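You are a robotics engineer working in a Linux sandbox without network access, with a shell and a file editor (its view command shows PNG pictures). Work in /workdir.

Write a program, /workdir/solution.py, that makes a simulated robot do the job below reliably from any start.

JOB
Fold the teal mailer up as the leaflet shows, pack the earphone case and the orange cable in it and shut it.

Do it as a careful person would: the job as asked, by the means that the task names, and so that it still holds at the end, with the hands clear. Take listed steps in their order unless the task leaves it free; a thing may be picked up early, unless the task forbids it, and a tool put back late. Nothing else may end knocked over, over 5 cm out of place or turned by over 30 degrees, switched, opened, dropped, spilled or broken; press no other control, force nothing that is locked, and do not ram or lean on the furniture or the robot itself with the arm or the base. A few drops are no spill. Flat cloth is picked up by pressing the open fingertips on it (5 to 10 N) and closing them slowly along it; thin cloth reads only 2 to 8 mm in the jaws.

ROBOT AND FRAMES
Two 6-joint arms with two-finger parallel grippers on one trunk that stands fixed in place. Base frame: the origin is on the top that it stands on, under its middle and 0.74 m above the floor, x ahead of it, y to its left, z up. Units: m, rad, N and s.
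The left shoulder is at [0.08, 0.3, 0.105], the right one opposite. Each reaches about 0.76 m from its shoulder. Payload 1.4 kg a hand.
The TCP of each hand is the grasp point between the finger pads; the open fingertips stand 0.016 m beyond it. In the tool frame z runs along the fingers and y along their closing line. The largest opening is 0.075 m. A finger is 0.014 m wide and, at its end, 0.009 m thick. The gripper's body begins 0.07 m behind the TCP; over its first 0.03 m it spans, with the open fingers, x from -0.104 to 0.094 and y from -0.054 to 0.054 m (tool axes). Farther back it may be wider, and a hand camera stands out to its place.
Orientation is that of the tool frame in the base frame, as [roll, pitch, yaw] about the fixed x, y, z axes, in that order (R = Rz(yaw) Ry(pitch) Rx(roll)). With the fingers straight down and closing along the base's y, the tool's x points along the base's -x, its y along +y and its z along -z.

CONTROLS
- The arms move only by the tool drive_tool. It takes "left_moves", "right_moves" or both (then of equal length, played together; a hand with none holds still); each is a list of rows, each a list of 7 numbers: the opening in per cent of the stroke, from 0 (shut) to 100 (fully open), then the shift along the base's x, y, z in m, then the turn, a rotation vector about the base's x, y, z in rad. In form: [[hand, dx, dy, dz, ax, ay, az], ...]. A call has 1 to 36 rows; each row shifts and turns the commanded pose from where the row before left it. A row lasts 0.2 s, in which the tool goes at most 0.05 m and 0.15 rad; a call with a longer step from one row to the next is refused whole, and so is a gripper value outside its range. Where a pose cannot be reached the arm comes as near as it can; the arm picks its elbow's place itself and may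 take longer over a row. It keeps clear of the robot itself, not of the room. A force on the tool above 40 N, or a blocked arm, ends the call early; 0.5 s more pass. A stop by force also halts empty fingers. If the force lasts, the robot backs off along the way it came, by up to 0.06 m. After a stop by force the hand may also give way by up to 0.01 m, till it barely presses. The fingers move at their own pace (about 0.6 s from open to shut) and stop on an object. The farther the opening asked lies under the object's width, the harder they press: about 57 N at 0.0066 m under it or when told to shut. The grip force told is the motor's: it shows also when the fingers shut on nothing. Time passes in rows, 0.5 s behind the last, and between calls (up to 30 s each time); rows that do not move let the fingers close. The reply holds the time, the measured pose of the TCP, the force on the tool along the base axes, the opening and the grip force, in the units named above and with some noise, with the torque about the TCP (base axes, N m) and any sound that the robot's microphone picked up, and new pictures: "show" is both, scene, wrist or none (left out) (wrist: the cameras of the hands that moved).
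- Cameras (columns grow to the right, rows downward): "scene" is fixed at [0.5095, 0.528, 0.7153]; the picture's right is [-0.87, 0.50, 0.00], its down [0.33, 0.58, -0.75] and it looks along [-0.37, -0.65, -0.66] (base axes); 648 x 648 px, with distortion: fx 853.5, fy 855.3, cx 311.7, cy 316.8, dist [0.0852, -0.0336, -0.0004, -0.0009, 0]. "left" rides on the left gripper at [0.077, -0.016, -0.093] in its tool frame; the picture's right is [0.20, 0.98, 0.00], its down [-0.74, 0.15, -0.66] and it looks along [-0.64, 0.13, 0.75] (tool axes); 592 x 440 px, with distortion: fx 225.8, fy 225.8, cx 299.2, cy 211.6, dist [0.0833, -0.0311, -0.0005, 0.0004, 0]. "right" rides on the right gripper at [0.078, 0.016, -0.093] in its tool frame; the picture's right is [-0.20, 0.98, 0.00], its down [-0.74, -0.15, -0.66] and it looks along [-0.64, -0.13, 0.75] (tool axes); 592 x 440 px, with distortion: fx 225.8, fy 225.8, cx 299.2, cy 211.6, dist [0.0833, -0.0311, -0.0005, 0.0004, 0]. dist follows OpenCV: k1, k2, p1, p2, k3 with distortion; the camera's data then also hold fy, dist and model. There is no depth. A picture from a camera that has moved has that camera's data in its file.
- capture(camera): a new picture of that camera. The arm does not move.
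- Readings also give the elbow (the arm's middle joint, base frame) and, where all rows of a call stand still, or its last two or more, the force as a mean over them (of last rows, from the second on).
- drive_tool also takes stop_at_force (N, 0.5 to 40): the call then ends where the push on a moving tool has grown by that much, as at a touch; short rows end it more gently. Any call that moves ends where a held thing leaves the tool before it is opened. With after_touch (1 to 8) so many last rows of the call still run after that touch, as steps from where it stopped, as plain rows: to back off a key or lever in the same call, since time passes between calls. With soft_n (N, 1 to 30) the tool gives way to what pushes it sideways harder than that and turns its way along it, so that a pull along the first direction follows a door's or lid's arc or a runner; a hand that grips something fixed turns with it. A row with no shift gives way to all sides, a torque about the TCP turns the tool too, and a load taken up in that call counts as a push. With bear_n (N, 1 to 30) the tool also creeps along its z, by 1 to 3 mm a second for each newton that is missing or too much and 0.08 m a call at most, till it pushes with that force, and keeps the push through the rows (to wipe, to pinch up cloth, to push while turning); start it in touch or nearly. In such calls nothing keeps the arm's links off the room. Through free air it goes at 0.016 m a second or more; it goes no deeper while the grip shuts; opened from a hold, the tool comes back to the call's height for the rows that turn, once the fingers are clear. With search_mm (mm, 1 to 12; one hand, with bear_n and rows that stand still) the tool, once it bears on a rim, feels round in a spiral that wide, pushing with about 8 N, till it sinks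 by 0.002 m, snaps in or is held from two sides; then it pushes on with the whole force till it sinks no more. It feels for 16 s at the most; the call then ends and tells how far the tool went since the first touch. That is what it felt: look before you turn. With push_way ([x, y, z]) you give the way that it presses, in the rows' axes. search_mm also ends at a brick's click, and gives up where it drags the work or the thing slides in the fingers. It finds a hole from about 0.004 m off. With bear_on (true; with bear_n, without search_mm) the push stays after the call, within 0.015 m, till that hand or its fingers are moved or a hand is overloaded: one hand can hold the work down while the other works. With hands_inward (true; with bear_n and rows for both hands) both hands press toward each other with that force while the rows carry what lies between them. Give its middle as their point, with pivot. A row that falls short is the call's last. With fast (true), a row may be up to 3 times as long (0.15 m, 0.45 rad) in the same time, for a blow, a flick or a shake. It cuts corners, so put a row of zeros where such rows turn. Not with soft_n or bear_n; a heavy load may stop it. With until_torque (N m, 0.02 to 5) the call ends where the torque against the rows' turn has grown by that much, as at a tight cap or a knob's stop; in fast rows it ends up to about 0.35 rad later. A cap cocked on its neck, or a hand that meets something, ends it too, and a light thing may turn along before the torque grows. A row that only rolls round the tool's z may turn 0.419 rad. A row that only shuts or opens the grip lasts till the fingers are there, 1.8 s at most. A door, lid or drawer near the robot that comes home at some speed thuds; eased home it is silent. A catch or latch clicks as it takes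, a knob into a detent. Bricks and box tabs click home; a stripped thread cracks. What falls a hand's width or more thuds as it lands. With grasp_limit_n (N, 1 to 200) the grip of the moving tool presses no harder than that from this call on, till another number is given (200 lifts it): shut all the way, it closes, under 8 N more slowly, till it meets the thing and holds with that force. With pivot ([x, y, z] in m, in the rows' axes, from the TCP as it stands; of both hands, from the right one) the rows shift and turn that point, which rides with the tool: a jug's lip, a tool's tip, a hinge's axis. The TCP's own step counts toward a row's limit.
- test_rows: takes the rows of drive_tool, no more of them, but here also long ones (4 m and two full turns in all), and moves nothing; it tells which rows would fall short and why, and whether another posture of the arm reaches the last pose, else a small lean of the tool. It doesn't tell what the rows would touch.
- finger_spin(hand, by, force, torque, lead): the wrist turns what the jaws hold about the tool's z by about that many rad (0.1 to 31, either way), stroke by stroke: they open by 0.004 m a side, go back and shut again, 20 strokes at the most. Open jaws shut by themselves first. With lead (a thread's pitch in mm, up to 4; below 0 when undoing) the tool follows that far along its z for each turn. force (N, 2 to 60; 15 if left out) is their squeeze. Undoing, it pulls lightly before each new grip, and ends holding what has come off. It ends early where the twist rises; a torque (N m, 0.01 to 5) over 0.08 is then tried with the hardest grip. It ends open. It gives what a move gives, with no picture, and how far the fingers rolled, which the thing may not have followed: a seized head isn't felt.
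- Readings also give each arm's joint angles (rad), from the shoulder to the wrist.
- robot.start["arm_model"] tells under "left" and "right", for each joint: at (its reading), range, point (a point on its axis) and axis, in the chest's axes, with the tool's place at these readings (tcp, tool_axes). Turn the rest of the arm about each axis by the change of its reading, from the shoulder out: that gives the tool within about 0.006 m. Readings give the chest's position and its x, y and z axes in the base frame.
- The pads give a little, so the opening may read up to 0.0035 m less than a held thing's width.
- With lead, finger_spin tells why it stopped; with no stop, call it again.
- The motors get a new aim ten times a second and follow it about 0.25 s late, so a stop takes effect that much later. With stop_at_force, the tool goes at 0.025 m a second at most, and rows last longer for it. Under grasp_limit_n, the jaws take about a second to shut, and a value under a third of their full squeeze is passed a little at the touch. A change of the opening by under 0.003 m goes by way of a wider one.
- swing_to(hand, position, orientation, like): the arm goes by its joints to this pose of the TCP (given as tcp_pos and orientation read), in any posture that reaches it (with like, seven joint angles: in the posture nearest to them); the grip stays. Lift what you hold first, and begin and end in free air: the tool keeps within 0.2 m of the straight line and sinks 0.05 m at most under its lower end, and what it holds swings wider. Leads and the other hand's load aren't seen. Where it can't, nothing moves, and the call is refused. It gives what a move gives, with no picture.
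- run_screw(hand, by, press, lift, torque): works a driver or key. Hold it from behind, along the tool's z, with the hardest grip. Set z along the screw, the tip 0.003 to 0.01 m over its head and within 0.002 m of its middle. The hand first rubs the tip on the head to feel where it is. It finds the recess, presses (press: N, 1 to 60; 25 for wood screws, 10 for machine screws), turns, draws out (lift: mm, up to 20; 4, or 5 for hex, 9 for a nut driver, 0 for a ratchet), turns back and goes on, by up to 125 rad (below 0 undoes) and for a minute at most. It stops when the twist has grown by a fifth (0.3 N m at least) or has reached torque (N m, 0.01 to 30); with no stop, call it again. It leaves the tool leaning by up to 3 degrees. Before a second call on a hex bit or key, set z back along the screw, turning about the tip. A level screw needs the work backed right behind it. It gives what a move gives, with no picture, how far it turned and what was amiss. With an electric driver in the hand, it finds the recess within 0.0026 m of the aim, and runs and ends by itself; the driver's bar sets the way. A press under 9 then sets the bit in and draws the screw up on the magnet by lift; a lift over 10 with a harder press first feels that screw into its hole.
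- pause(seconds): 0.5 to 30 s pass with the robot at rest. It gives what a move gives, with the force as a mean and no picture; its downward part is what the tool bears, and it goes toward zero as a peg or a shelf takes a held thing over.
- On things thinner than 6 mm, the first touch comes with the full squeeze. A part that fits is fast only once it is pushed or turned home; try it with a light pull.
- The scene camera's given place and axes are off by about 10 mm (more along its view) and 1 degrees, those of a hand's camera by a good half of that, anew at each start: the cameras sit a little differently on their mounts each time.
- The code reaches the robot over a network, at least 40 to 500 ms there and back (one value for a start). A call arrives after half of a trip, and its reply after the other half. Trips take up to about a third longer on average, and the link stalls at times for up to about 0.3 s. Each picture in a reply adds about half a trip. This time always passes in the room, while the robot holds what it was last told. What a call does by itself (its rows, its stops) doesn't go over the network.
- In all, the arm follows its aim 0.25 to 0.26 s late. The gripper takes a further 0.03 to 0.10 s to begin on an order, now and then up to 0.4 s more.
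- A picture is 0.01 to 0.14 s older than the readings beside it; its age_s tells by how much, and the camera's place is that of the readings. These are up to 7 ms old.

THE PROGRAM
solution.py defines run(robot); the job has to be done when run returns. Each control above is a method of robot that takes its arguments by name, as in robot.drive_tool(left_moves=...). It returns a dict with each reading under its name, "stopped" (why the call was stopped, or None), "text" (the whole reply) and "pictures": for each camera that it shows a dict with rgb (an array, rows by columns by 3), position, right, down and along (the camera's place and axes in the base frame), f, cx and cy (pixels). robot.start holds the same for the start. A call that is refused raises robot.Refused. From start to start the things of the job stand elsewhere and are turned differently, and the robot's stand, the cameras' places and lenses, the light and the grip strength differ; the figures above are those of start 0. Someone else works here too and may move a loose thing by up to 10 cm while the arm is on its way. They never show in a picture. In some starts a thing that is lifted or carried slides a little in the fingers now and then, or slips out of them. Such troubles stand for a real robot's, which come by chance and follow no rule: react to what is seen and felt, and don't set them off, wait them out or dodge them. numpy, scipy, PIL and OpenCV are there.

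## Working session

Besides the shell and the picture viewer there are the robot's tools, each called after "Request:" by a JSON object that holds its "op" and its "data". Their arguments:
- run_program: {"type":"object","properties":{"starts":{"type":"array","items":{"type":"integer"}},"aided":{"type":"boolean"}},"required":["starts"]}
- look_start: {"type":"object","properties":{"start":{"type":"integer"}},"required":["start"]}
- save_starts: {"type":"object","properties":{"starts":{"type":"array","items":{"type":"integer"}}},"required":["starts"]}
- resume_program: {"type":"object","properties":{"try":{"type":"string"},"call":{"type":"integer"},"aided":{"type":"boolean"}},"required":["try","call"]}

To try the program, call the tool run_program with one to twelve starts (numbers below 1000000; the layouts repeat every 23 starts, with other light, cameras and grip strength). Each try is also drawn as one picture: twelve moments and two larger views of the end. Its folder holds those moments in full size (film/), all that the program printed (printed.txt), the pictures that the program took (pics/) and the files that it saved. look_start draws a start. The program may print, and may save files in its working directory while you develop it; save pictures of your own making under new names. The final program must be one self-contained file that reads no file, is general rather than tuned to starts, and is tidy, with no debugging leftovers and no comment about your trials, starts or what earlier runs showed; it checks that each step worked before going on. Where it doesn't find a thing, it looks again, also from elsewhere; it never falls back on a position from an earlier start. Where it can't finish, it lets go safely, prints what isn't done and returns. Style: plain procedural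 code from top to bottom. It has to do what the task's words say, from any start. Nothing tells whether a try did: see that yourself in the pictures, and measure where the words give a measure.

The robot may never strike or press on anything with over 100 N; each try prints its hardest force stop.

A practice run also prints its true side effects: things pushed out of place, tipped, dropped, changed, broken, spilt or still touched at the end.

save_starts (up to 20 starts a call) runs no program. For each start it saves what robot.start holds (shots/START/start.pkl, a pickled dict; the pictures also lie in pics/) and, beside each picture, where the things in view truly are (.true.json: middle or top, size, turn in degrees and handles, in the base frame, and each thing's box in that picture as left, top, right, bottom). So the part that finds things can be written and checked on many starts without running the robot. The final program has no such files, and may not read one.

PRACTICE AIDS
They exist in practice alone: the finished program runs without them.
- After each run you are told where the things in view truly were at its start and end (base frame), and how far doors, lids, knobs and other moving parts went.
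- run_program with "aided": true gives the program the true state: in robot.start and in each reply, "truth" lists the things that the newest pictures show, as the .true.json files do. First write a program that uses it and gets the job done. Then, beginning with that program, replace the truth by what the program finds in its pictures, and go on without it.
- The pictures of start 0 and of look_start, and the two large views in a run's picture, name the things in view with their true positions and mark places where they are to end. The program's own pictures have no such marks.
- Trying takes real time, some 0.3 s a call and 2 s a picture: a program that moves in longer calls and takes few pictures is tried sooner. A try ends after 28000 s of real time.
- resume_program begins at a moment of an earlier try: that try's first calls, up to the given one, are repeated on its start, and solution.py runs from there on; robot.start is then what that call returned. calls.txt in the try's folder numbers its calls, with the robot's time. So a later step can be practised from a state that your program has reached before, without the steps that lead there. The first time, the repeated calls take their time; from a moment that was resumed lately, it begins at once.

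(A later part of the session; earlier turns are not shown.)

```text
truly, at the end (base frame, m): teal mailer middle [0.293, -0.184, 0.002], turned -48.0 degrees; orange cable middle [0.301, -0.166, 0.012], turned 128.0 degrees; teal mailer right front ear middle [0.328, -0.274, 0.034], turned to 89.5 degrees (shut 90.0, open 0.0); teal mailer right wall top middle [0.353, -0.251, 0.065], turned to 86.7 degrees (shut 90.0, open 0.0); yellow cloth middle [0.181, -0.615, 0.006]; teal mailer right outer wall middle [0.355, -0.254, 0.033], turned to 89.6 degrees (shut 90.0, open 0.0); teal mailer right lid wing middle [0.364, -0.223, 0.117], turned to 103.0 degrees (shut 90.0, open 0.0); teal mailer front wall middle [0.249, -0.223, 0.033], turned to 85.4 degrees (shut 90.0, open 0.0); teal mailer tuck flap middle [0.323, -0.157, 0.201], turned to 2.7 degrees (shut 90.0, open 0.0); teal mailer lid middle [0.33, -0.151, 0.119], turned to 4.4 degrees (shut 90.0, open 0.0); teal mailer back wall middle [0.334, -0.147, 0.033], turned to 91.2 degrees (shut 90.0, open 0.0); teal mailer left lid wing middle [0.262, -0.109, 0.117], turned to 103.2 degrees (shut 90.0, open 0.0); teal mailer left wall top middle [0.232, -0.117, 0.065], turned to 84.6 degrees (shut 90.0, open 0.0); teal mailer left outer wall middle [0.23, -0.114, 0.033], turned to 89.6 degrees (shut 90.0, open 0.0); blue towel middle [-0.093, -0.617, 0.01]
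truly, parts that move: teal mailer right inner wall turns from 90 (shut) to 0 (open) degrees: 0 at the start, 0 to 109.6 on the way, 92.6 at the end; teal mailer right outer wall turns from 90 (shut) to 0 (open) degrees: -0 at the start, -0.1 to 90.7 on the way, 89.6 at the end; teal mailer right front ear turns from 90 (shut) to 0 (open) degrees: -0 at the start, -37.9 to 163.8 on the way, 89.5 at the end; teal mailer right back ear turns from 90 (shut) to 0 (open) degrees: 0 at the start, -70.3 to 172 on the way, 89.5 at the end; teal mailer left inner wall turns from 90 (shut) to 0 (open) degrees: 0 at the start, -0.1 to 112.9 on the way, 94.7 at the end; teal mailer left front ear turns from 90 (shut) to 0 (open) degrees: -0 at the start, -34.1 to 160.7 on the way, 89.5 at the end; teal mailer left wall top turns from 90 (shut) to 0 (open) degrees: 0 at the start, 0 to 91.2 on the way, 84.6 at the end; teal mailer right lid wing turns from 90 (shut) to 0 (open) degrees: 0 at the start, -0.2 to 172 on the way, 103 at the end
Trouble in clearing the way: the earphone case is not in the hand
Trouble in shutting the lid: the tuck flap is not held in
Trouble in shutting the lid: the mailer has been moved
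Trouble in shutting the lid: the mailer has been moved
Trouble in shutting the lid: the mailer has been moved
Trouble in shutting the lid: right hand out of reach, approached as far as the arm can: row 1 (row 1: the arm would meet the other arm; short by 0.019 m and 0.07 rad)
Not done: shutting the lid

start 205: the program ran to its end; ended at 848 s after 495 calls; force stops 0; side effects: none; picture: runs/107_start205/film.png
truly, at the start (base frame, m): teal mailer middle [0.245, -0.119, 0.002], turned 109.0 degrees; earphone case middle [0.174, 0.173, 0.01], turned 111.0 degrees; teal mailer inside top [0.242, -0.121, 0.003], turned 109.0 degrees; orange cable middle [0.136, -0.423, 0.009], turned 153.0 degrees; yellow cloth middle [0.181, -0.615, 0.006]; blue towel middle [-0.093, -0.617, 0.01]; teal mailer left lid wing middle [0.116, -0.277, 0.002], turned to 0.0 degrees (shut 90.0, open 0.0); teal mailer right front ear middle [0.289, 0.018, 0.002], turned to -0.0 degrees (shut 90.0, open 0.0); teal mailer right inner wall middle [0.181, 0.064, 0.002], turned to 0.0 degrees (shut 90.0, open 0.0); teal mailer right wall top middle [0.192, 0.031, 0.002], turned to 0.0 degrees (shut 90.0, open 0.0); teal mailer left back ear middle [0.202, -0.257, 0.002], turned to 0.0 degrees (shut 90.0, open 0.0); teal mailer right outer wall middle [0.204, -0.001, 0.002], turned to -0.0 degrees (shut 90.0, open 0.0); teal mailer left inner wall middle [0.31, -0.302, 0.002], turned to 0.0 degrees (shut 90.0, open 0.0); teal mailer tuck flap middle [0.003, -0.205, 0.002], turned to -0.0 degrees (shut 90.0, open 0.0); teal mailer left wall top middle [0.299, -0.27, 0.002], turned to 0.0 degrees (shut 90.0, open 0.0); teal mailer lid middle [0.081, -0.177, 0.002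], turned to -0.0 degrees (shut 90.0, open 0.0)
truly, at the end (base frame, m): teal mailer middle [0.312, 0.007, 0.002], turned 90.0 degrees; teal mailer right wall top middle [0.312, 0.097, 0.065], turned to 83.1 degrees (shut 90.0, open 0.0); teal mailer right outer wall middle [0.312, 0.1, 0.033], turned to 89.6 degrees (shut 90.0, open 0.0); teal mailer right inner wall middle [0.312, 0.093, 0.034], turned to 96.2 degrees (shut 90.0, open 0.0); teal mailer right lid wing middle [0.306, 0.083, 0.039], turned to 103.1 degrees (shut 90.0, open 0.0); teal mailer left wall top middle [0.311, -0.084, 0.065], turned to 83.6 degrees (shut 90.0, open 0.0); teal mailer right front ear middle [0.347, 0.096, 0.034], turned to 89.6 degrees (shut 90.0, open 0.0); teal mailer left outer wall middle [0.311, -0.087, 0.033], turned to 89.6 degrees (shut 90.0, open 0.0); teal mailer left inner wall middle [0.311, -0.08, 0.034], turned to 95.7 degrees (shut 90.0, open 0.0); teal mailer left front ear middle [0.346, -0.084, 0.034], turned to 89.6 degrees (shut 90.0, open 0.0); teal mailer lid middle [0.306, 0.007, 0.062], turned to 95.9 degrees (shut 90.0, open 0.0); teal mailer back wall middle [0.253, 0.007, 0.033], turned to 86.5 degrees (shut 90.0, open 0.0); teal mailer tuck flap middle [0.363, 0.006, 0.032], turned to 83.0 degrees (shut 90.0, open 0.0); teal mailer front wall middle [0.372, 0.006, 0.033], turned to 83.4 degrees (shut 90.0, open 0.0); yellow cloth middle [0.181, -0.615, 0.006]
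truly, parts that move: teal mailer left lid wing turns from 90 (shut) to 0 (open) degrees: 0 at the start, -6 to 172 on the way, 103.2 at the end; teal mailer right front ear turns from 90 (shut) to 0 (open) degrees: -0 at the start, -40.4 to 168.4 on the way, 89.6 at the end; teal mailer right inner wall turns from 90 (shut) to 0 (open) degrees: 0 at the start, 0 to 111 on the way, 96.2 at the end; teal mailer right wall top turns from 90 (shut) to 0 (open) degrees: 0 at the start, 0 to 95.2 on the way, 83.1 at the end; teal mailer left back ear turns from 90 (shut) to 0 (open) degrees: 0 at the start, -69.6 to 167.5 on the way, 89.5 at the end; teal mailer right outer wall turns from 90 (shut) to 0 (open) degrees: -0 at the start, -0.1 to 90.8 on the way, 89.6 at the end; teal mailer left inner wall turns from 90 (shut) to 0 (open) degrees: 0 at the start, 0 to 110.3 on the way, 95.7 at the end; teal mailer tuck flap turns from 90 (shut) to 0 (open) degrees: -0 at the start, -1.3 to 115.2 on the way, 83 at the end
The mailer is folded, packed and shut.

start 206: the program ran to its end; ended at 898 s after 501 calls; force stops 0; side effects: none; picture: runs/107_start206/film.png
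truly, at the start (base frame, m): teal mailer middle [0.205, -0.06, 0.002], turned 91.0 degrees; teal mailer inside top [0.201, -0.06, 0.003], turned 91.0 degrees; orange cable middle [0.161, -0.43, 0.009], turned 148.0 degrees; yellow cloth middle [0.181, -0.615, 0.006]; blue towel middle [-0.093, -0.617, 0.01]; teal mailer right inner wall middle [0.201, 0.134, 0.002], turned to 0.0 degrees (shut 90.0, open 0.0); teal mailer right front ear middle [0.289, 0.057, 0.002], turned to -0.0 degrees (shut 90.0, open 0.0); teal mailer right wall top middle [0.201, 0.1, 0.002], turned to 0.0 degrees (shut 90.0, open 0.0); teal mailer right outer wall middle [0.202, 0.065, 0.002], turned to -0.0 degrees (shut 90.0, open 0.0); teal mailer front wall middle [0.292, -0.058, 0.002], turned to 0.0 degrees (shut 90.0, open 0.0); teal mailer right back ear middle [0.116, 0.053, 0.002], turned to 0.0 degrees (shut 90.0, open 0.0); teal mailer left inner wall middle [0.209, -0.254, 0.002], turned to 0.0 degrees (shut 90.0, open 0.0)
truly, at the end (base frame, m): teal mailer right wall top middle [0.307, 0.098, 0.065], turned to 86.4 degrees (shut 90.0, open 0.0); teal mailer right outer wall middle [0.307, 0.101, 0.033], turned to 89.5 degrees (shut 90.0, open 0.0); teal mailer left wall top middle [0.306, -0.083, 0.065], turned to 86.2 degrees (shut 90.0, open 0.0); teal mailer right inner wall middle [0.307, 0.094, 0.034], turned to 92.9 degrees (shut 90.0, open 0.0); teal mailer right lid wing middle [0.301, 0.084, 0.039], turned to 103.1 degrees (shut 90.0, open 0.0); teal mailer right front ear middle [0.341, 0.098, 0.034], turned to 89.5 degrees (shut 90.0, open 0.0); teal mailer left outer wall middle [0.306, -0.086, 0.033], turned to 89.5 degrees (shut 90.0, open 0.0); teal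 mailer left inner wall middle [0.306, -0.079, 0.034], turned to 93.1 degrees (shut 90.0, open 0.0); teal mailer left front ear middle [0.341, -0.083, 0.034], turned to 89.5 degrees (shut 90.0, open 0.0); teal mailer lid middle [0.302, 0.008, 0.062], turned to 95.2 degrees (shut 90.0, open 0.0); teal mailer back wall middle [0.248, 0.008, 0.033], turned to 87.1 degrees (shut 90.0, open 0.0); teal mailer tuck flap middle [0.358, 0.007, 0.032], turned to 83.8 degrees (shut 90.0, open 0.0); teal mailer front wall middle [0.366, 0.007, 0.033], turned to 83.7 degrees (shut 90.0, open 0.0); yellow cloth middle [0.181, -0.615, 0.006]
truly, parts that move: teal mailer right inner wall turns from 90 (shut) to 0 (open) degrees: 0 at the start, 0 to 110.9 on the way, 92.9 at the end; teal mailer right front ear turns from 90 (shut) to 0 (open) degrees: -0 at the start, -45.8 to 162.2 on the way, 89.5 at the end; teal mailer right wall top turns from 90 (shut) to 0 (open) degrees: 0 at the start, 0 to 98.5 on the way, 86.4 at the end; teal mailer right outer wall turns from 90 (shut) to 0 (open) degrees: -0 at the start, -0.1 to 90.7 on the way, 89.5 at the end; teal mailer front wall turns from 90 (shut) to 0 (open) degrees: 0 at the start, -1.3 to 151.3 on the way, 83.7 at the end; teal mailer right back ear turns from 90 (shut) to 0 (open) degrees: 0 at the start, -70.3 to 171.6 on the way, 89.5 at the end; teal mailer left inner wall turns from 90 (shut) to 0 (open) degrees: 0 at the start, 0 to 110.5 on the way, 93.1 at the end; teal mailer left wall top turns from 90 (shut) to 0 (open) degrees: 0 at the start, 0 to 93.1 on the way, 86.2 at the end
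The mailer is folded, packed and shut.

start 207: the program ran to its end; ended at 911 s after 496 calls; force stops 0; side effects: none; picture: runs/107_start207/film.png
truly, at the start (base frame, m): teal mailer middle [0.174, -0.049, 0.002], turned 110.0 degrees; earphone case middle [0.202, 0.185, 0.01], turned 103.0 degrees; teal mailer inside top [0.17, -0.05, 0.003], turned 110.0 degrees; orange cable middle [0.159, -0.437, 0.009], turned -174.0 degrees; teal mailer left inner wall middle [0.241, -0.231, 0.002], turned to 0.0 degrees (shut 90.0, open 0.0); teal mailer left wall top middle [0.229, -0.199, 0.002], turned to 0.0 degrees (shut 90.0, open 0.0); teal mailer left front ear middle [0.295, -0.127, 0.002], turned to -0.0 degrees (shut 90.0, open 0.0); teal mailer left outer wall middle [0.217, -0.166, 0.002], turned to -0.0 degrees (shut 90.0, open 0.0); teal mailer right front ear middle [0.216, 0.089, 0.002], turned to -0.0 degrees (shut 90.0, open 0.0); teal mailer left back ear middle [0.132, -0.187, 0.002], turned to 0.0 degrees (shut 90.0, open 0.0); teal mailer front wall middle [0.256, -0.019, 0.002], turned to 0.0 degrees (shut 90.0, open 0.0); teal mailer right inner wall middle [0.107, 0.133, 0.002], turned to 0.0 degrees (shut 90.0, open 0.0); teal mailer right wall top middle [0.119, 0.101, 0.002], turned to 0.0 degrees (shut 90.0, open 0.0); teal mailer right outer wall middle [0.131, 0.068, 0.002], turned to -0.0 degrees (shut 90.0, open 0.0); teal mailer left lid wing middle [0.046, -0.208, 0.002], turned to 0.0 degrees (shut 90.0, open 0.0); teal mailer back wall middle [0.091, -0.079, 0.002], turned to -0.0 degrees (shut 90.0, open 0.0)
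truly, at the end (base frame, m): teal mailer middle [0.303, 0.014, 0.002], turned 90.0 degrees; teal mailer right wall top middle [0.304, 0.104, 0.065], turned to 80.7 degrees (shut 90.0, open 0.0); teal mailer right outer wall middle [0.304, 0.107, 0.033], turned to 89.6 degrees (shut 90.0, open 0.0); teal mailer right inner wall middle [0.304, 0.1, 0.035], turned to 98.5 degrees (shut 90.0, open 0.0); teal mailer left wall top middle [0.303, -0.076, 0.065], turned to 80.8 degrees (shut 90.0, open 0.0); teal mailer right lid wing middle [0.296, 0.091, 0.039], turned to 103.1 degrees (shut 90.0, open 0.0); teal mailer right front ear middle [0.339, 0.104, 0.034], turned to 89.6 degrees (shut 90.0, open 0.0); teal mailer left outer wall middle [0.303, -0.08, 0.033], turned to 89.6 degrees (shut 90.0, open 0.0); teal mailer left inner wall middle [0.303, -0.073, 0.035], turned to 98.5 degrees (shut 90.0, open 0.0); teal mailer left front ear middle [0.339, -0.076, 0.034], turned to 89.6 degrees (shut 90.0, open 0.0); teal mailer lid middle [0.297, 0.014, 0.062], turned to 96.9 degrees (shut 90.0, open 0.0); teal mailer back wall middle [0.245, 0.014, 0.033], turned to 85.5 degrees (shut 90.0, open 0.0); teal mailer tuck flap middle [0.354, 0.014, 0.032], turned to 81.9 degrees (shut 90.0, open 0.0); teal mailer front wall middle [0.364, 0.014, 0.033], turned to 83.2 degrees (shut 90.0, open 0.0); yellow cloth middle [0.181, -0.615, 0.006]
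truly, parts that move: teal mailer left inner wall turns from 90 (shut) to 0 (open) degrees: 0 at the start, 0 to 110.6 on the way, 98.5 at the end; teal mailer left wall top turns from 90 (shut) to 0 (open) degrees: 0 at the start, 0 to 88.4 on the way, 80.8 at the end; teal mailer left front ear turns from 90 (shut) to 0 (open) degrees: -0 at the start, -40.6 to 161.6 on the way, 89.6 at the end; teal mailer left outer wall turns from 90 (shut) to 0 (open) degrees: -0 at the start, -0 to 91 on the way, 89.6 at the end; teal mailer right front ear turns from 90 (shut) to 0 (open) degrees: -0 at the start, -44.1 to 158.3 on the way, 89.6 at the end; teal mailer left back ear turns from 90 (shut) to 0 (open) degrees: 0 at the start, -63 to 171.1 on the way, 89.5 at the end; teal mailer front wall turns from 90 (shut) to 0 (open) degrees: 0 at the start, -1.7 to 150.8 on the way, 83.2 at the end; teal mailer right inner wall turns from 90 (shut) to 0 (open) degrees: 0 at the start, 0 to 111.6 on the way, 98.5 at the end
The mailer is folded, packed and shut.

start 208: the program ran to its end; ended at 803 s after 473 calls; force stops 0; side effects: none; picture: runs/107_start208/film.png
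truly, at the start (base frame, m): teal mailer middle [0.215, 0.088, 0.002], turned 58.0 degrees; earphone case middle [0.202, 0.36, 0.01], turned 111.0 degrees; teal mailer inside top [0.212, 0.09, 0.003], turned 58.0 degrees; orange cable middle [0.177, -0.243, 0.009], turned 172.0 degrees; yellow cloth middle [0.181, -0.465, 0.006]; teal mailer left front ear middle [0.227, -0.055, 0.002], turned to -0.0 degrees (shut 90.0, open 0.0); teal mailer right lid wing middle [0.124, 0.271, 0.002], turned to 0.0 degrees (shut 90.0, open 0.0); teal mailer front wall middle [0.289, 0.041, 0.002], turned to 0.0 degrees (shut 90.0, open 0.0); teal mailer right inner wall middle [0.319, 0.252, 0.002], turned to 0.0 degrees (shut 90.0, open 0.0); teal mailer left inner wall middle [0.112, -0.076, 0.002], turned to 0.0 degrees (shut 90.0, open 0.0); teal mailer left wall top middle [0.13, -0.047, 0.002], turned to 0.0 degrees (shut 90.0, open 0.0); teal mailer right back ear middle [0.203, 0.232, 0.002], turned to 0.0 degrees (shut 90.0, open 0.0); teal mailer left outer wall middle [0.149, -0.018, 0.002], turned to -0.0 degrees (shut 90.0, open 0.0); teal mailer right wall top middle [0.301, 0.223, 0.002], turned to 0.0 degrees (shut 90.0, open 0.0); teal mailer right outer wall middle [0.282, 0.194, 0.002], turned to -0.0 degrees (shut 90.0, open 0.0)
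truly, at the end (base frame, m): teal mailer middle [0.315, 0.0, 0.002], turned 89.0 degrees; teal mailer right wall top middle [0.316, 0.091, 0.065], turned to 86.6 degrees (shut 90.0, open 0.0); teal mailer left wall top middle [0.314, -0.09, 0.065], turned to 85.7 degrees (shut 90.0, open 0.0); teal mailer right outer wall middle [0.316, 0.094, 0.033], turned to 89.5 degrees (shut 90.0, open 0.0); teal mailer left outer wall middle [0.314, -0.093, 0.033], turned to 89.5 degrees (shut 90.0, open 0.0); teal mailer right inner wall middle [0.316, 0.087, 0.034], turned to 92.7 degrees (shut 90.0, open 0.0); teal mailer left inner wall middle [0.314, -0.086, 0.034], turned to 93.6 degrees (shut 90.0, open 0.0); yellow cloth middle [0.181, -0.465, 0.006]; teal mailer right lid wing middle [0.311, 0.077, 0.04], turned to 103.1 degrees (shut 90.0, open 0.0); teal mailer left lid wing middle [0.31, -0.076, 0.04], turned to 103.2 degrees (shut 90.0, open 0.0); teal mailer right front ear middle [0.351, 0.09, 0.034], turned to 89.6 degrees (shut 90.0, open 0.0); teal mailer left front ear middle [0.349, -0.09, 0.034], turned to 89.6 degrees (shut 90.0, open 0.0); teal mailer lid middle [0.311, 0.0, 0.062], turned to 94.5 degrees (shut 90.0, open 0.0); teal mailer back wall middle [0.257, 0.001, 0.033], turned to 87.9 degrees (shut 90.0, open 0.0); teal mailer tuck flap middle [0.367, 0.0, 0.032], turned to 84.6 degrees (shut 90.0, open 0.0); teal mailer front wall middle [0.375, 0.0, 0.033], turned to 83.7 degrees (shut 90.0, open 0.0)
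truly, parts that move: teal mailer left front ear turns from 90 (shut) to 0 (open) degrees: -0 at the start, -35.2 to 168 on the way, 89.6 at the end; teal mailer right lid wing turns from 90 (shut) to 0 (open) degrees: 0 at the start, 0 to 172 on the way, 103.1 at the end; teal mailer front wall turns from 90 (shut) to 0 (open) degrees: 0 at the start, -1.6 to 149.7 on the way, 83.7 at the end; teal mailer right inner wall turns from 90 (shut) to 0 (open) degrees: 0 at the start, 0 to 110.5 on the way, 92.7 at the end; teal mailer left inner wall turns from 90 (shut) to 0 (open) degrees: 0 at the start, 0 to 110.7 on the way, 93.6 at the end; teal mailer left wall top turns from 90 (shut) to 0 (open) degrees: 0 at the start, 0 to 91.1 on the way, 85.7 at the end; teal mailer right back ear turns from 90 (shut) to 0 (open) degrees: 0 at the start, -68.2 to 172 on the way, 89.5 at the end; teal mailer left outer wall turns from 90 (shut) to 0 (open) degrees: -0 at the start, -0 to 91.3 on the way, 89.5 at the end
The mailer is folded, packed and shut.

start 209: the program ran to its end; ended at 713 s after 495 calls; force stops 0; side effects: none; picture: runs/107_start209/film.png
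truly, at the start (base frame, m): teal mailer middle [0.172, -0.02, 0.002], turned 127.0 degrees; earphone case middle [0.153, 0.23, 0.01], turned 104.0 degrees; teal mailer inside top [0.169, -0.023, 0.003], turned 127.0 degrees; orange cable middle [0.181, -0.431, 0.009], turned -164.0 degrees; yellow cloth middle [0.181, -0.615, 0.006]; teal mailer right front ear middle [0.173, 0.124, 0.002], turned to -0.0 degrees (shut 90.0, open 0.0); teal mailer front wall middle [0.242, 0.032, 0.002], turned to 0.0 degrees (shut 90.0, open 0.0); blue towel middle [-0.093, -0.617, 0.01]; teal mailer left lid wing middle [0.094, -0.209, 0.002], turned to 0.0 degrees (shut 90.0, open 0.0); teal mailer left inner wall middle [0.287, -0.176, 0.002], turned to 0.0 degrees (shut 90.0, open 0.0); teal mailer left back ear middle [0.171, -0.164, 0.002], turned to 0.0 degrees (shut 90.0, open 0.0); teal mailer left front ear middle [0.31, -0.061, 0.002], turned to -0.0 degrees (shut 90.0, open 0.0); teal mailer right outer wall middle [0.097, 0.08, 0.002], turned to -0.0 degrees (shut 90.0, open 0.0); teal mailer right wall top middle [0.077, 0.108, 0.002], turned to 0.0 degrees (shut 90.0, open 0.0); teal mailer left wall top middle [0.267, -0.149, 0.002], turned to 0.0 degrees (shut 90.0, open 0.0); teal mailer right inner wall middle [0.056, 0.136, 0.002], turned to 0.0 degrees (shut 90.0, open 0.0)
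truly, at the end (base frame, m): teal mailer middle [0.286, 0.016, 0.002], turned 94.0 degrees; teal mailer right wall top middle [0.28, 0.106, 0.065], turned to 87.5 degrees (shut 90.0, open 0.0); teal mailer right outer wall middle [0.28, 0.109, 0.033], turned to 89.5 degrees (shut 90.0, open 0.0); teal mailer right inner wall middle [0.28, 0.102, 0.034], turned to 91.8 degrees (shut 90.0, open 0.0); teal mailer right front ear middle [0.315, 0.108, 0.034], turned to 89.7 degrees (shut 90.0, open 0.0); teal mailer right lid wing middle [0.277, 0.092, 0.04], turned to 102.9 degrees (shut 90.0, open 0.0); teal mailer left wall top middle [0.292, -0.074, 0.065], turned to 85.8 degrees (shut 90.0, open 0.0); teal mailer left outer wall middle [0.292, -0.078, 0.033], turned to 89.5 degrees (shut 90.0, open 0.0); teal mailer left inner wall middle [0.292, -0.071, 0.034], turned to 93.6 degrees (shut 90.0, open 0.0); teal mailer left front ear middle [0.327, -0.072, 0.034], turned to 89.6 degrees (shut 90.0, open 0.0); teal mailer lid middle [0.283, 0.015, 0.062], turned to 93.7 degrees (shut 90.0, open 0.0); teal mailer back wall middle [0.229, 0.012, 0.033], turned to 88.7 degrees (shut 90.0, open 0.0); teal mailer tuck flap middle [0.338, 0.019, 0.032], turned to 85.5 degrees (shut 90.0, open 0.0); teal mailer front wall middle [0.346, 0.019, 0.033], turned to 83.7 degrees (shut 90.0, open 0.0); yellow cloth middle [0.181, -0.615, 0.006]
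truly, parts that move: teal mailer right front ear turns from 90 (shut) to 0 (open) degrees: -0 at the start, -64.4 to 162.4 on the way, 89.7 at the end; teal mailer front wall turns from 90 (shut) to 0 (open) degrees: 0 at the start, -1.3 to 156.7 on the way, 83.7 at the end; teal mailer left lid wing turns from 90 (shut) to 0 (open) degrees: 0 at the start, -4.7 to 172 on the way, 103.2 at the end; teal mailer left inner wall turns from 90 (shut) to 0 (open) degrees: 0 at the start, 0 to 109.3 on the way, 93.6 at the end; teal mailer left back ear turns from 90 (shut) to 0 (open) degrees: 0 at the start, -69.1 to 172 on the way, 89.5 at the end; teal mailer left front ear turns from 90 (shut) to 0 (open) degrees: -0 at the start, -57.9 to 158.8 on the way, 89.6 at the end; teal mailer right outer wall turns from 90 (shut) to 0 (open) degrees: -0 at the start, -0.1 to 90.9 on the way, 89.5 at the end; teal mailer right wall top turns from 90 (shut) to 0 (open) degrees: 0 at the start, 0 to 99 on the way, 87.5 at the end
The mailer is folded, packed and shut.

start 210: the program ran to its end; ended at 747 s after 482 calls; force stops 0; side effects: none; picture: runs/107_start210/film.png
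truly, at the start (base frame, m): teal mailer middle [0.227, -0.077, 0.002], turned 86.0 degrees; earphone case middle [0.152, 0.198, 0.01], turned 94.0 degrees; teal mailer inside top [0.223, -0.077, 0.003], turned 86.0 degrees; orange cable middle [0.21, -0.423, 0.009], turned -168.0 degrees; yellow cloth middle [0.181, -0.615, 0.006]; teal mailer left inner wall middle [0.213, -0.271, 0.002], turned to 0.0 degrees (shut 90.0, open 0.0); teal mailer right front ear middle [0.322, 0.031, 0.002], turned to -0.0 degrees (shut 90.0, open 0.0); blue towel middle [-0.093, -0.617, 0.01]; teal mailer left wall top middle [0.215, -0.237, 0.002], turned to 0.0 degrees (shut 90.0, open 0.0); teal mailer right outer wall middle [0.236, 0.047, 0.002], turned to -0.0 degrees (shut 90.0, open 0.0); teal mailer left outer wall middle [0.218, -0.202, 0.002], turned to -0.0 degrees (shut 90.0, open 0.0); teal mailer left back ear middle [0.132, -0.186, 0.002], turned to 0.0 degrees (shut 90.0, open 0.0); teal mailer left front ear middle [0.305, -0.198, 0.002], turned to -0.0 degrees (shut 90.0, open 0.0); teal mailer right back ear middle [0.149, 0.044, 0.002], turned to 0.0 degrees (shut 90.0, open 0.0); teal mailer left lid wing middle [0.045, -0.169, 0.002], turned to 0.0 degrees (shut 90.0, open 0.0); teal mailer front wall middle [0.314, -0.084, 0.002], turned to 0.0 degrees (shut 90.0, open 0.0)
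truly, at the end (base frame, m): teal mailer right wall top middle [0.294, 0.1, 0.065], turned to 85.8 degrees (shut 90.0, open 0.0); teal mailer right outer wall middle [0.294, 0.103, 0.033], turned to 89.6 degrees (shut 90.0, open 0.0); teal mailer right inner wall middle [0.294, 0.096, 0.034], turned to 93.5 degrees (shut 90.0, open 0.0); teal mailer left wall top middle [0.304, -0.08, 0.065], turned to 85.5 degrees (shut 90.0, open 0.0); teal mailer right front ear middle [0.329, 0.102, 0.034], turned to 89.5 degrees (shut 90.0, open 0.0); teal mailer right lid wing middle [0.292, 0.086, 0.04], turned to 103.0 degrees (shut 90.0, open 0.0); teal mailer left outer wall middle [0.304, -0.084, 0.033], turned to 89.6 degrees (shut 90.0, open 0.0); teal mailer left inner wall middle [0.304, -0.077, 0.034], turned to 93.8 degrees (shut 90.0, open 0.0); teal mailer left front ear middle [0.339, -0.078, 0.034], turned to 89.5 degrees (shut 90.0, open 0.0); teal mailer lid middle [0.297, 0.01, 0.062], turned to 93.0 degrees (shut 90.0, open 0.0); teal mailer back wall middle [0.242, 0.007, 0.033], turned to 89.4 degrees (shut 90.0, open 0.0); teal mailer tuck flap middle [0.352, 0.013, 0.032], turned to 86.2 degrees (shut 90.0, open 0.0); teal mailer front wall middle [0.359, 0.013, 0.033], turned to 83.7 degrees (shut 90.0, open 0.0); yellow cloth middle [0.181, -0.615, 0.006]
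truly, parts that move: teal mailer left inner wall turns from 90 (shut) to 0 (open) degrees: 0 at the start, 0 to 111.6 on the way, 93.8 at the end; teal mailer right front ear turns from 90 (shut) to 0 (open) degrees: -0 at the start, -38 to 159.6 on the way, 89.5 at the end; teal mailer left wall top turns from 90 (shut) to 0 (open) degrees: 0 at the start, 0 to 91.5 on the way, 85.5 at the end; teal mailer right outer wall turns from 90 (shut) to 0 (open) degrees: -0 at the start, -0.1 to 90.8 on the way, 89.6 at the end; teal mailer left outer wall turns from 90 (shut) to 0 (open) degrees: -0 at the start, -0 to 90.8 on the way, 89.6 at the end; teal mailer left back ear turns from 90 (shut) to 0 (open) degrees: 0 at the start, -69.5 to 172 on the way, 89.5 at the end; teal mailer left front ear turns from 90 (shut) to 0 (open) degrees: -0 at the start, -35.9 to 167.5 on the way, 89.5 at the end; teal mailer right back ear turns from 90 (shut) to 0 (open) degrees: 0 at the start, -69.5 to 172 on the way, 89.5 at the end
The mailer is folded, packed and shut.
```

```bash
cd /workdir; for r in runs/107*; do echo "$(basename $r): $(cut -c1-170 $r/printed.txt | tr '\n' '|')"; done
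```

```text
107_start199: Trouble in packing the earphone case: the earphone case is not in the hand|The mailer is folded, packed and shut.|
107_start200: The mailer is folded, packed and shut.|
107_start201: Trouble in shutting the lid: stopped in row 5 (left hand): the arm was blocked; the commanded pose is now the measured one|Trouble in shutting the lid: the mailer has been moved|Trouble in shutting the lid: the tuck flap does not bend|Trouble in shutting the lid: right hand out of reach, approached as far as the arm can: row 1 (row 1: the arm would meet the robot's body; short by 0.015 m and 0.14 rad)|Trouble in shutting the lid: right hand out of reach, approached as far as the arm can: row 1 (row 1: the arm would meet the robot's body; short by 0.015 m and 0.14 rad)|Not done: shutting the lid|
107_start202: Trouble in packing the earphone case: the earphone case is not in the hand|The mailer is folded, packed and shut.|
107_start203: Trouble in clearing the way: the earphone case is not in the hand|Trouble in rolling the right wall: the mailer is not seen lying as it should|The mailer is folded, packed and shut.|
107_start204: Trouble in clearing the way: the earphone case is not in the hand|Trouble in shutting the lid: the tuck flap is not held in|Trouble in shutting the lid: the mailer has been moved|Trouble in shutting the lid: the mailer has been moved|Trouble in shutting the lid: the mailer has been moved|Trouble in shutting the lid: right hand out of reach, approached as far as the arm can: row 1 (row 1: the arm would meet the other arm; short by 0.019 m and 0.07 rad)|Not done: shutting the lid|
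107_start205: The mailer is folded, packed and shut.|
107_start206: The mailer is folded, packed and shut.|
107_start207: The mailer is folded, packed and shut.|
107_start208: The mailer is folded, packed and shut.|
107_start209: The mailer is folded, packed and shut.|
107_start210: The mailer is folded, packed and shut.|
```

```bash
cd /workdir; ls runs/107_start200; head -5 runs/107_start200/calls.txt; tail -3 runs/107_start200/calls.txt; ls runs/107_start200/pics | tail -40 | grep png | tr '\n' ' '; cat runs/107_start200/pics/$(ls runs/107_start200/pics | grep left.json | tail -1)
```

```text
calls.txt
film
film.png
pics
printed.txt
solution.py
1 3.1 s drive_tool
2 4.2 s pause
3 4.2 s capture
4 4.4 s capture
5 4.5 s capture
478 705.9 s capture
479 706.0 s capture
480 708.4 s drive_tool
418_right.png 419_scene.png 422_left.png 423_right.png 424_scene.png 445_left.png 446_right.png 447_scene.png 464_left.png 465_right.png 466_scene.png 481_left.png 482_right.png 483_scene.png 495_left.png 496_right.png 497_scene.png 505_left.png 506_right.png 507_scene.png {"position": [0.2522, 0.2914, 0.2068], "right": [0.938, 0.3173, -0.1397], "down": [0.3006, -0.5432, 0.784], "along": [0.1729, -0.7773, -0.6049], "f": 225.8, "cx": 299.2, "cy": 211.6, "fy": 225.8, "dist": [0.0833, -0.0311, -0.0005, 0.0004, 0], "model": "radial", "age_s": 0.021}
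```

View /workdir/runs/107_start200/film.png

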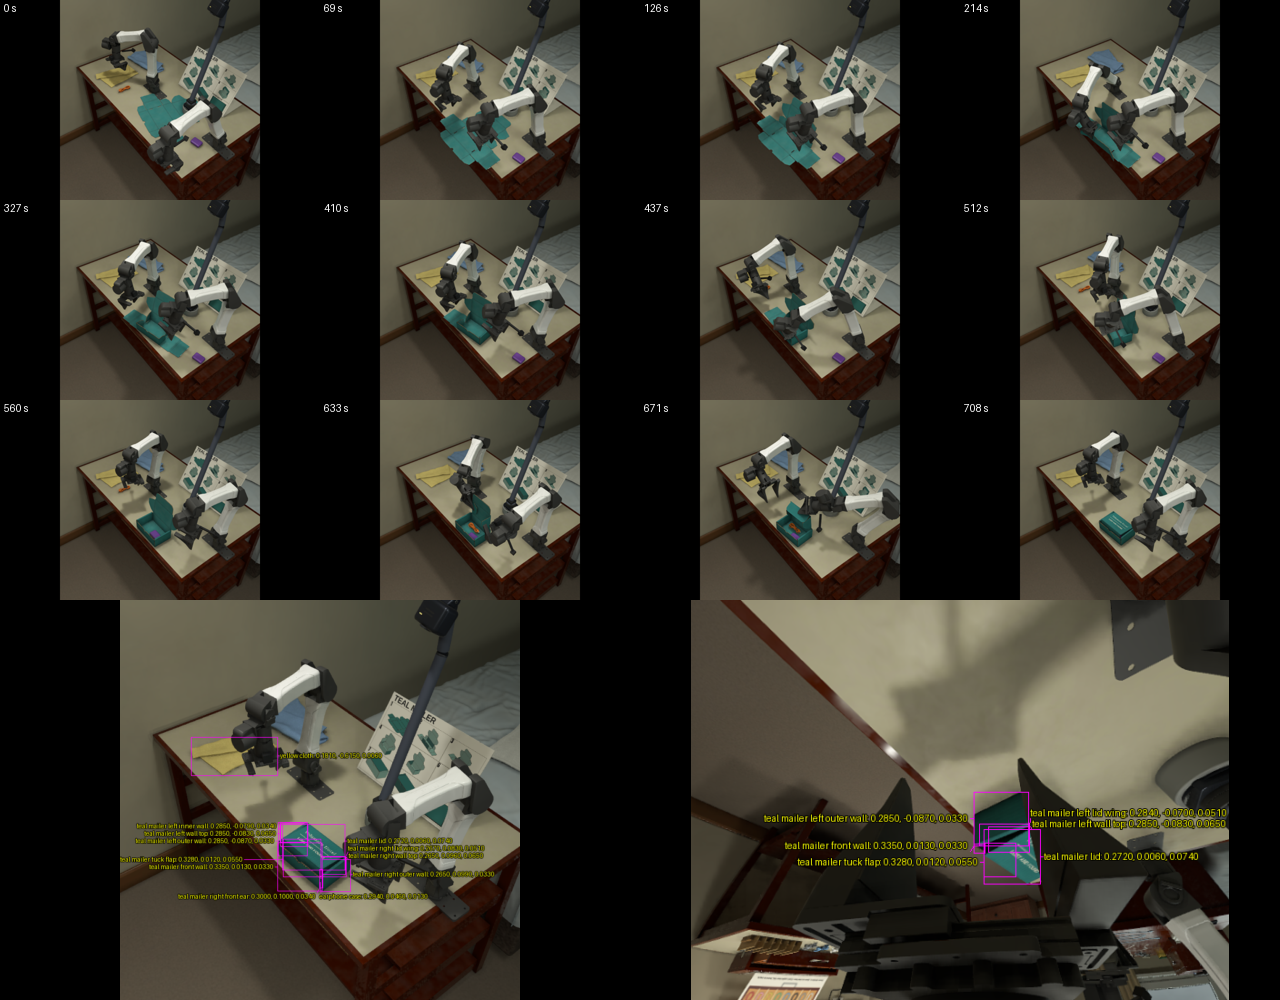

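```bash
cd /workdir; ls; wc -l src/*.py; cat src/e_close.py
```

```text
__pycache__
dev
pics
runs
shots
solution.py
src
start0
  349 src/a_core.py
  274 src/b_vision.py
  100 src/c_find.py
  638 src/d_steps.py
  233 src/e_close.py
   56 src/y_run.py
 1650 total


# ---------------------------------------------------------------- packing

def overshoot(thing, seen):
    """How far the thing reaches out of the space that the wings and the tuck flap leave in the box."""
    corners = (CUBE * SIZES[thing] / 2) @ turn(Z, seen[2]).T + [*seen[:2], 0]
    return (np.abs(in_mailer(corners)[:, :2] - [-4, 0]) - [54, 79]).max()


def in_box(s, u, v, share, z, width=0):
    """The hand on its way down to (u, v); toward the back wall it leans, to keep off the lid."""
    return at(s, (4 + share * (u - 4), v, z), turn(Y, share * np.interp(u, (-26, 13), (13, -2))) @ lean(90, 0, -90), width)


def lower(s, u, v, width):
    move(in_box(s, u, v, 0.5, 50, width), in_box(s, u, v, 0.85, 28, width), slow(in_box(s, u, v, 1, 6, width), 8), speed=15)


def lift_out(s, u, v, width, grip):
    move(lasting(in_box(s, u, v, 1, 6, width), 5), in_box(s, u, v, 0.85, 30, width), in_box(s, u, v, 0.5, 50, width),
         in_box(s, u, v, 0.2, 90, width), speed=15, grasp_limit_n=grip)


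def fetch(thing, seen):
    """Bring the thing from the table to over the box; returns the hand that has it."""
    s = 1 if seen[1] > S['place'][1] else -1
    move(aside(-s), aside(s))
    seen, _, rotation = pick_up(thing, s, [(0, -50 * s)])
    try:
        move(at(s, (0, 250, 75), lean(90, 0, -80)) | watch(-s), speed=30)
        look()
        check_hold(thing, s)
        move(at(s, (4, 190, 90), lean(90, 0, -90)) | aside(-s), peer(s, 0), speed=30)
    except Trouble:
        if holds(thing, s):
            move(at(s, (0, 250, 90), lean(90, 0, -80)), speed=20)
            put_down(s, seen, rotation)
        raise
    return s


def pack(thing, u, v):
    """Lay the thing on the mailer's bottom, its length along v."""
    S['views'] = []
    seen = find(thing)
    if overshoot(thing, seen) > 25:
        s = fetch(thing, seen)
    else:
        s, (u_now, v_now, _) = 1, in_mailer([*seen[:2], 0])
        move(watch(s), peer(s))
        if overshoot(thing, seen) < 0:
            return move(watch(s))
        lower(s, np.clip(u_now, -30, 22), np.clip(v_now, 0, 35), 50)
        lift_out(s, np.clip(u_now, -30, 22), np.clip(v_now, 0, 35), 0, 30)
    check_hold(thing, s)
    width = read_width(s) + 8
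    move(in_box(s, u, v, 0.2, 90))
    lower(s, u, v, 0)
    lift_out(s, u, v, width, 200)
    move(peer(s))
    S['views'] = take(s)
    seen = spot(thing, S['views'])
    move(both(watch))
    look()
    require(seen is not None and overshoot(thing, seen) < 4, f'the {thing} does not lie well in the box')


# ---------------------------------------------------------------- the lid

def on_lid(up, v, off=-1.5, lid=0):
    return on('lid', -119.2 - up, v, off, back=88, lid=lid)[0]


def crease(moment, degrees, arm):
    """The force that bends a fresh crease, which yields at this moment (N m)."""
    return 1000 * moment * np.interp(degrees, (-5, 12, 45, 90, 150), (0, 0.9, 1, 1.2, 1.5)) / arm


def lid_grip(s, push=(0, 0, 0), width=0, v=62, up=42, ahead=0):
    return sideways(s, on_lid(up, v) + ahead * X, width, push=push)


def wing_grip(s, push=(0, 0, 0), width=0):
    return sideways(s, on_lid(44, 58, -3), width, tilt=70, push=push)


def holding(s, push=(0, 0, 0)):
    """A step in which the shut hand stays where it is and pushes."""
    return {s: (S['goal'][s][0], 0, mailer_frame(S['place'])[:3, :3] @ push)}


def grip_lid(s):
    """Come from the side with the lid and its wing between the jaws, and set the lid upright in shutting them."""
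    rims = [on('wing', -176, v, back=angle('back'), lid=angle('lid'), wing=angle('wing', s))[0] for v in (82, 135)]
    ahead = np.mean(rims, 0)[0] - on_lid(57, 0)[0]
    move(lid_grip(s, width=OPEN, v=165, up=75, ahead=ahead), slow(lid_grip(s, width=OPEN, ahead=ahead), 20),
         *shutting(lambda width: lid_grip(s, width=width, ahead=ahead * width / 50)))
    require(read_width(s) > 1.2, 'the lid is not in the jaws')


def release_lid(s):
    move(*[lid_grip(s, width=width) for width in (8, 16, 26, 40)], lid_grip(s, width=40, v=165, up=75))


def fold_wing(s, hold):
    """Fold the wing onto the lid and pinch it there, while the other hand holds the lid."""
    def fold(degrees, arm=38, up=54, off=3, load=1):
        point, way = on('wing', -119.2 - up, 82 + arm, off, back=88, wing=degrees)
        push = way * crease(0.09, degrees, arm) * load
        point = point + (6 * push[0] - 1.5 * push[1]) * X
        thick = np.interp(degrees, (70, 110), (9, 0))
        width = np.clip(point[0] - thick - on_lid(up, 0, 0)[0] + min(22, (150 - degrees) * 0.6), 0, OPEN)
        return (sideways(s, point, width, width / 2 + thick, 0, np.interp(degrees, (75, 135), (61, 70)), push=push)
                | hold(-s, push * [-1, 1, 0]))

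    move(sideways(s, (-85, 170, 130), 0, 9), fold(-20, off=10))
    move(fold(0), fold(12), fold(30), speed=10)
    for step in (fold(50), fold(70), fold(90), fold(110, 36, 52), fold(130, 33, 49, load=0.4)):
        move(step, speed=10)
    move(*[wing_grip(s, width=width) | hold(-s) for width in (24, 16, 11, 7, 4, 0, 0)], speed=12)


def release_wing(s):
    def behind(width, v, up=42):
        return sideways(s, on_lid(up, v, 0), width, 2 - width / 2, 0, np.interp(v, (60, 110), (70, 60)))

    move(behind(12, 58), behind(25, 61), behind(40, 67), behind(52, 80), behind(55, 105, 48), behind(55, 160, 75), speed=20)


def break_tuck(s):
    """Push the tuck flap over, while the other hand holds the lid; returns whether it has stayed bent."""
    def fold(degrees):
        point, way = on('tuck', -275, 5, np.interp(degrees, (0, 90), (1, 4)), back=88, lid=2, tuck=degrees)
        push = way * crease(0.22, degrees, 42)
        return sideways(s, point + push[0] * X, 0, 9, -10, push=push) | holding(-s, push * [-1, 0, 0])

    def far_enough():
        return fingertips(s)[2, 3] < 178

    take_stock(-s)
    rest = holding(-s)
    move(sideways(s, (-82, 160, 205), 0, 9, -10), sideways(s, (-82, 5, 218), 0, 9, -10))
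    insist(*map(fold, (0, 10, 20, 30, 38, 46, 54, 62, 70, 78, 86, 94, 100)), until=far_enough)
    went = far_enough()
    move(sideways(s, (-28, 8, 202), 0, 9, -10) | rest, sideways(s, (-48, 15, 222), 0, 9, -10),
         sideways(s, (-50, 30, 235), 0, 9, -10), speed=12)
    move(sideways(s, (-40, 170, 200), OPEN), profile(s))
    look(tuck=40)
    return angle('tuck') > (25 if went else 35)


def corner(s, lid, tuck, push, slack=0, arm=34):
    """The front pad's edge lies on the tuck flap and the rear pad's, but for the slack, on the lid."""
    front = on('tuck', -229 - arm, 5, back=88, lid=lid, tuck=tuck)[0]
    behind, inward = on('lid', -195, 5, back=88, lid=lid)
    across, _, up = turn(Y, lid - 36).T
    width = min(OPEN, (front - behind) @ inward / (across @ inward) + slack)
    return sideways(s, front + 6 * up, width, width / 2, lid - 36, push=push)


def take_corner(s):
    """Press the tuck flap down until the jaws have the lid's corner between them."""
    def fold(degrees, slack=18, arm=42):
        return corner(s, 2, degrees, -Z * np.interp(degrees, (45, 100), (0, 5)), slack, arm)

    move(sideways(s, (-40, 170, 205), 60, 30, -20), sideways(s, (-45, 30, 238), 60, 30, -34), fold(25))
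    insist(*map(fold, (45, 58, 70, 82, 92, 101)), fold(103, 10, 39), fold(104, 2, 36))
    move(lasting(corner(s, 2, 106, -7 * Z), 3))
    release_wing(-s)
    move(lasting(corner(s, 2, 114, -6 * Z), 4) | profile(-s))
    look(tuck=112, wing=103, lid=8)
    require(angle('tuck') > 98, 'the tuck flap is not held in')
    require(min(angle('wing', 1), angle('wing', -1)) > 80, 'a wing of the lid stands out')


def profile(s):
    """A pose from which the hand's camera sees the lid and its tuck flap edge on."""
    return sideways(s, (15, 170, 150), OPEN, tilt=55)


def shut_lid(s):
    """Swing the lid down with the tuck flap held in, bearing down on it so that the box stays put."""
    def swing(lid):
        forward, _, outward = turn(Y, lid - 2).T
        return lasting(corner(s, lid, 114, forward - np.interp(lid, (15, 45, 70), (5.5, 3, 2)) * outward), 2)

    def press(lid, up, width, roll, force):
        return sideways(s, on_lid(up, 5, 4, lid), width, -width / 2 - 2, roll, push=(0, 0, -force))

    for lid in (8, 16, 26, 36, 46, 54, 62, 69, 76):
        move(swing(lid), speed=12)
    look(lid=76, tuck=100)
    move(lasting(press(77, 76, 52, 25, 3), 4))
    move(lasting(press(80, 70, 56, 5, 3), 3), lasting(press(85, 66, 58, -8, 4), 3))
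    move(press(92, 64, 60, -15, 8), speed=8)
    wait(8)
    move(slow(sideways(s, (7, 5, 78), 60, -32, -15), 10), sideways(s, (20, 12, 150), 60, -32, tilt=50))
    move(both(watch))
    look(lid=94, tuck=86)


def lid_is_shut():
    return angle('back') + angle('lid') > 166 and angle('tuck') > 68 and min(angle('wing', 1), angle('wing', -1)) > 55


def hold_lid():
    require(angle('lid') < 25, 'the lid does not stand open')
    grip_lid(-1)
    check_unmoved()
    carry(working_place(), lambda: lid_grip(-1) | profile(1))
    look()


def fold_wings():
    fold_wing(1, lid_grip)
    release_lid(-1)
    fold_wing(-1, wing_grip)
    release_wing(1)
    move(profile(1))
    S['angles'][index('wing', -1)] = 170
    look(side=1, wing=100)
    require(angle('wing') > 75, "the lid's wing stands out")


def close_lid():
    if not lid_is_shut():
        hold_lid()
        fold_wings()
        require(any(break_tuck(1) for _ in range(3)), 'the tuck flap does not bend')
        take_corner(1)
        shut_lid(1)
    require(lid_is_shut(), 'the lid is not down with its flaps inside')
```

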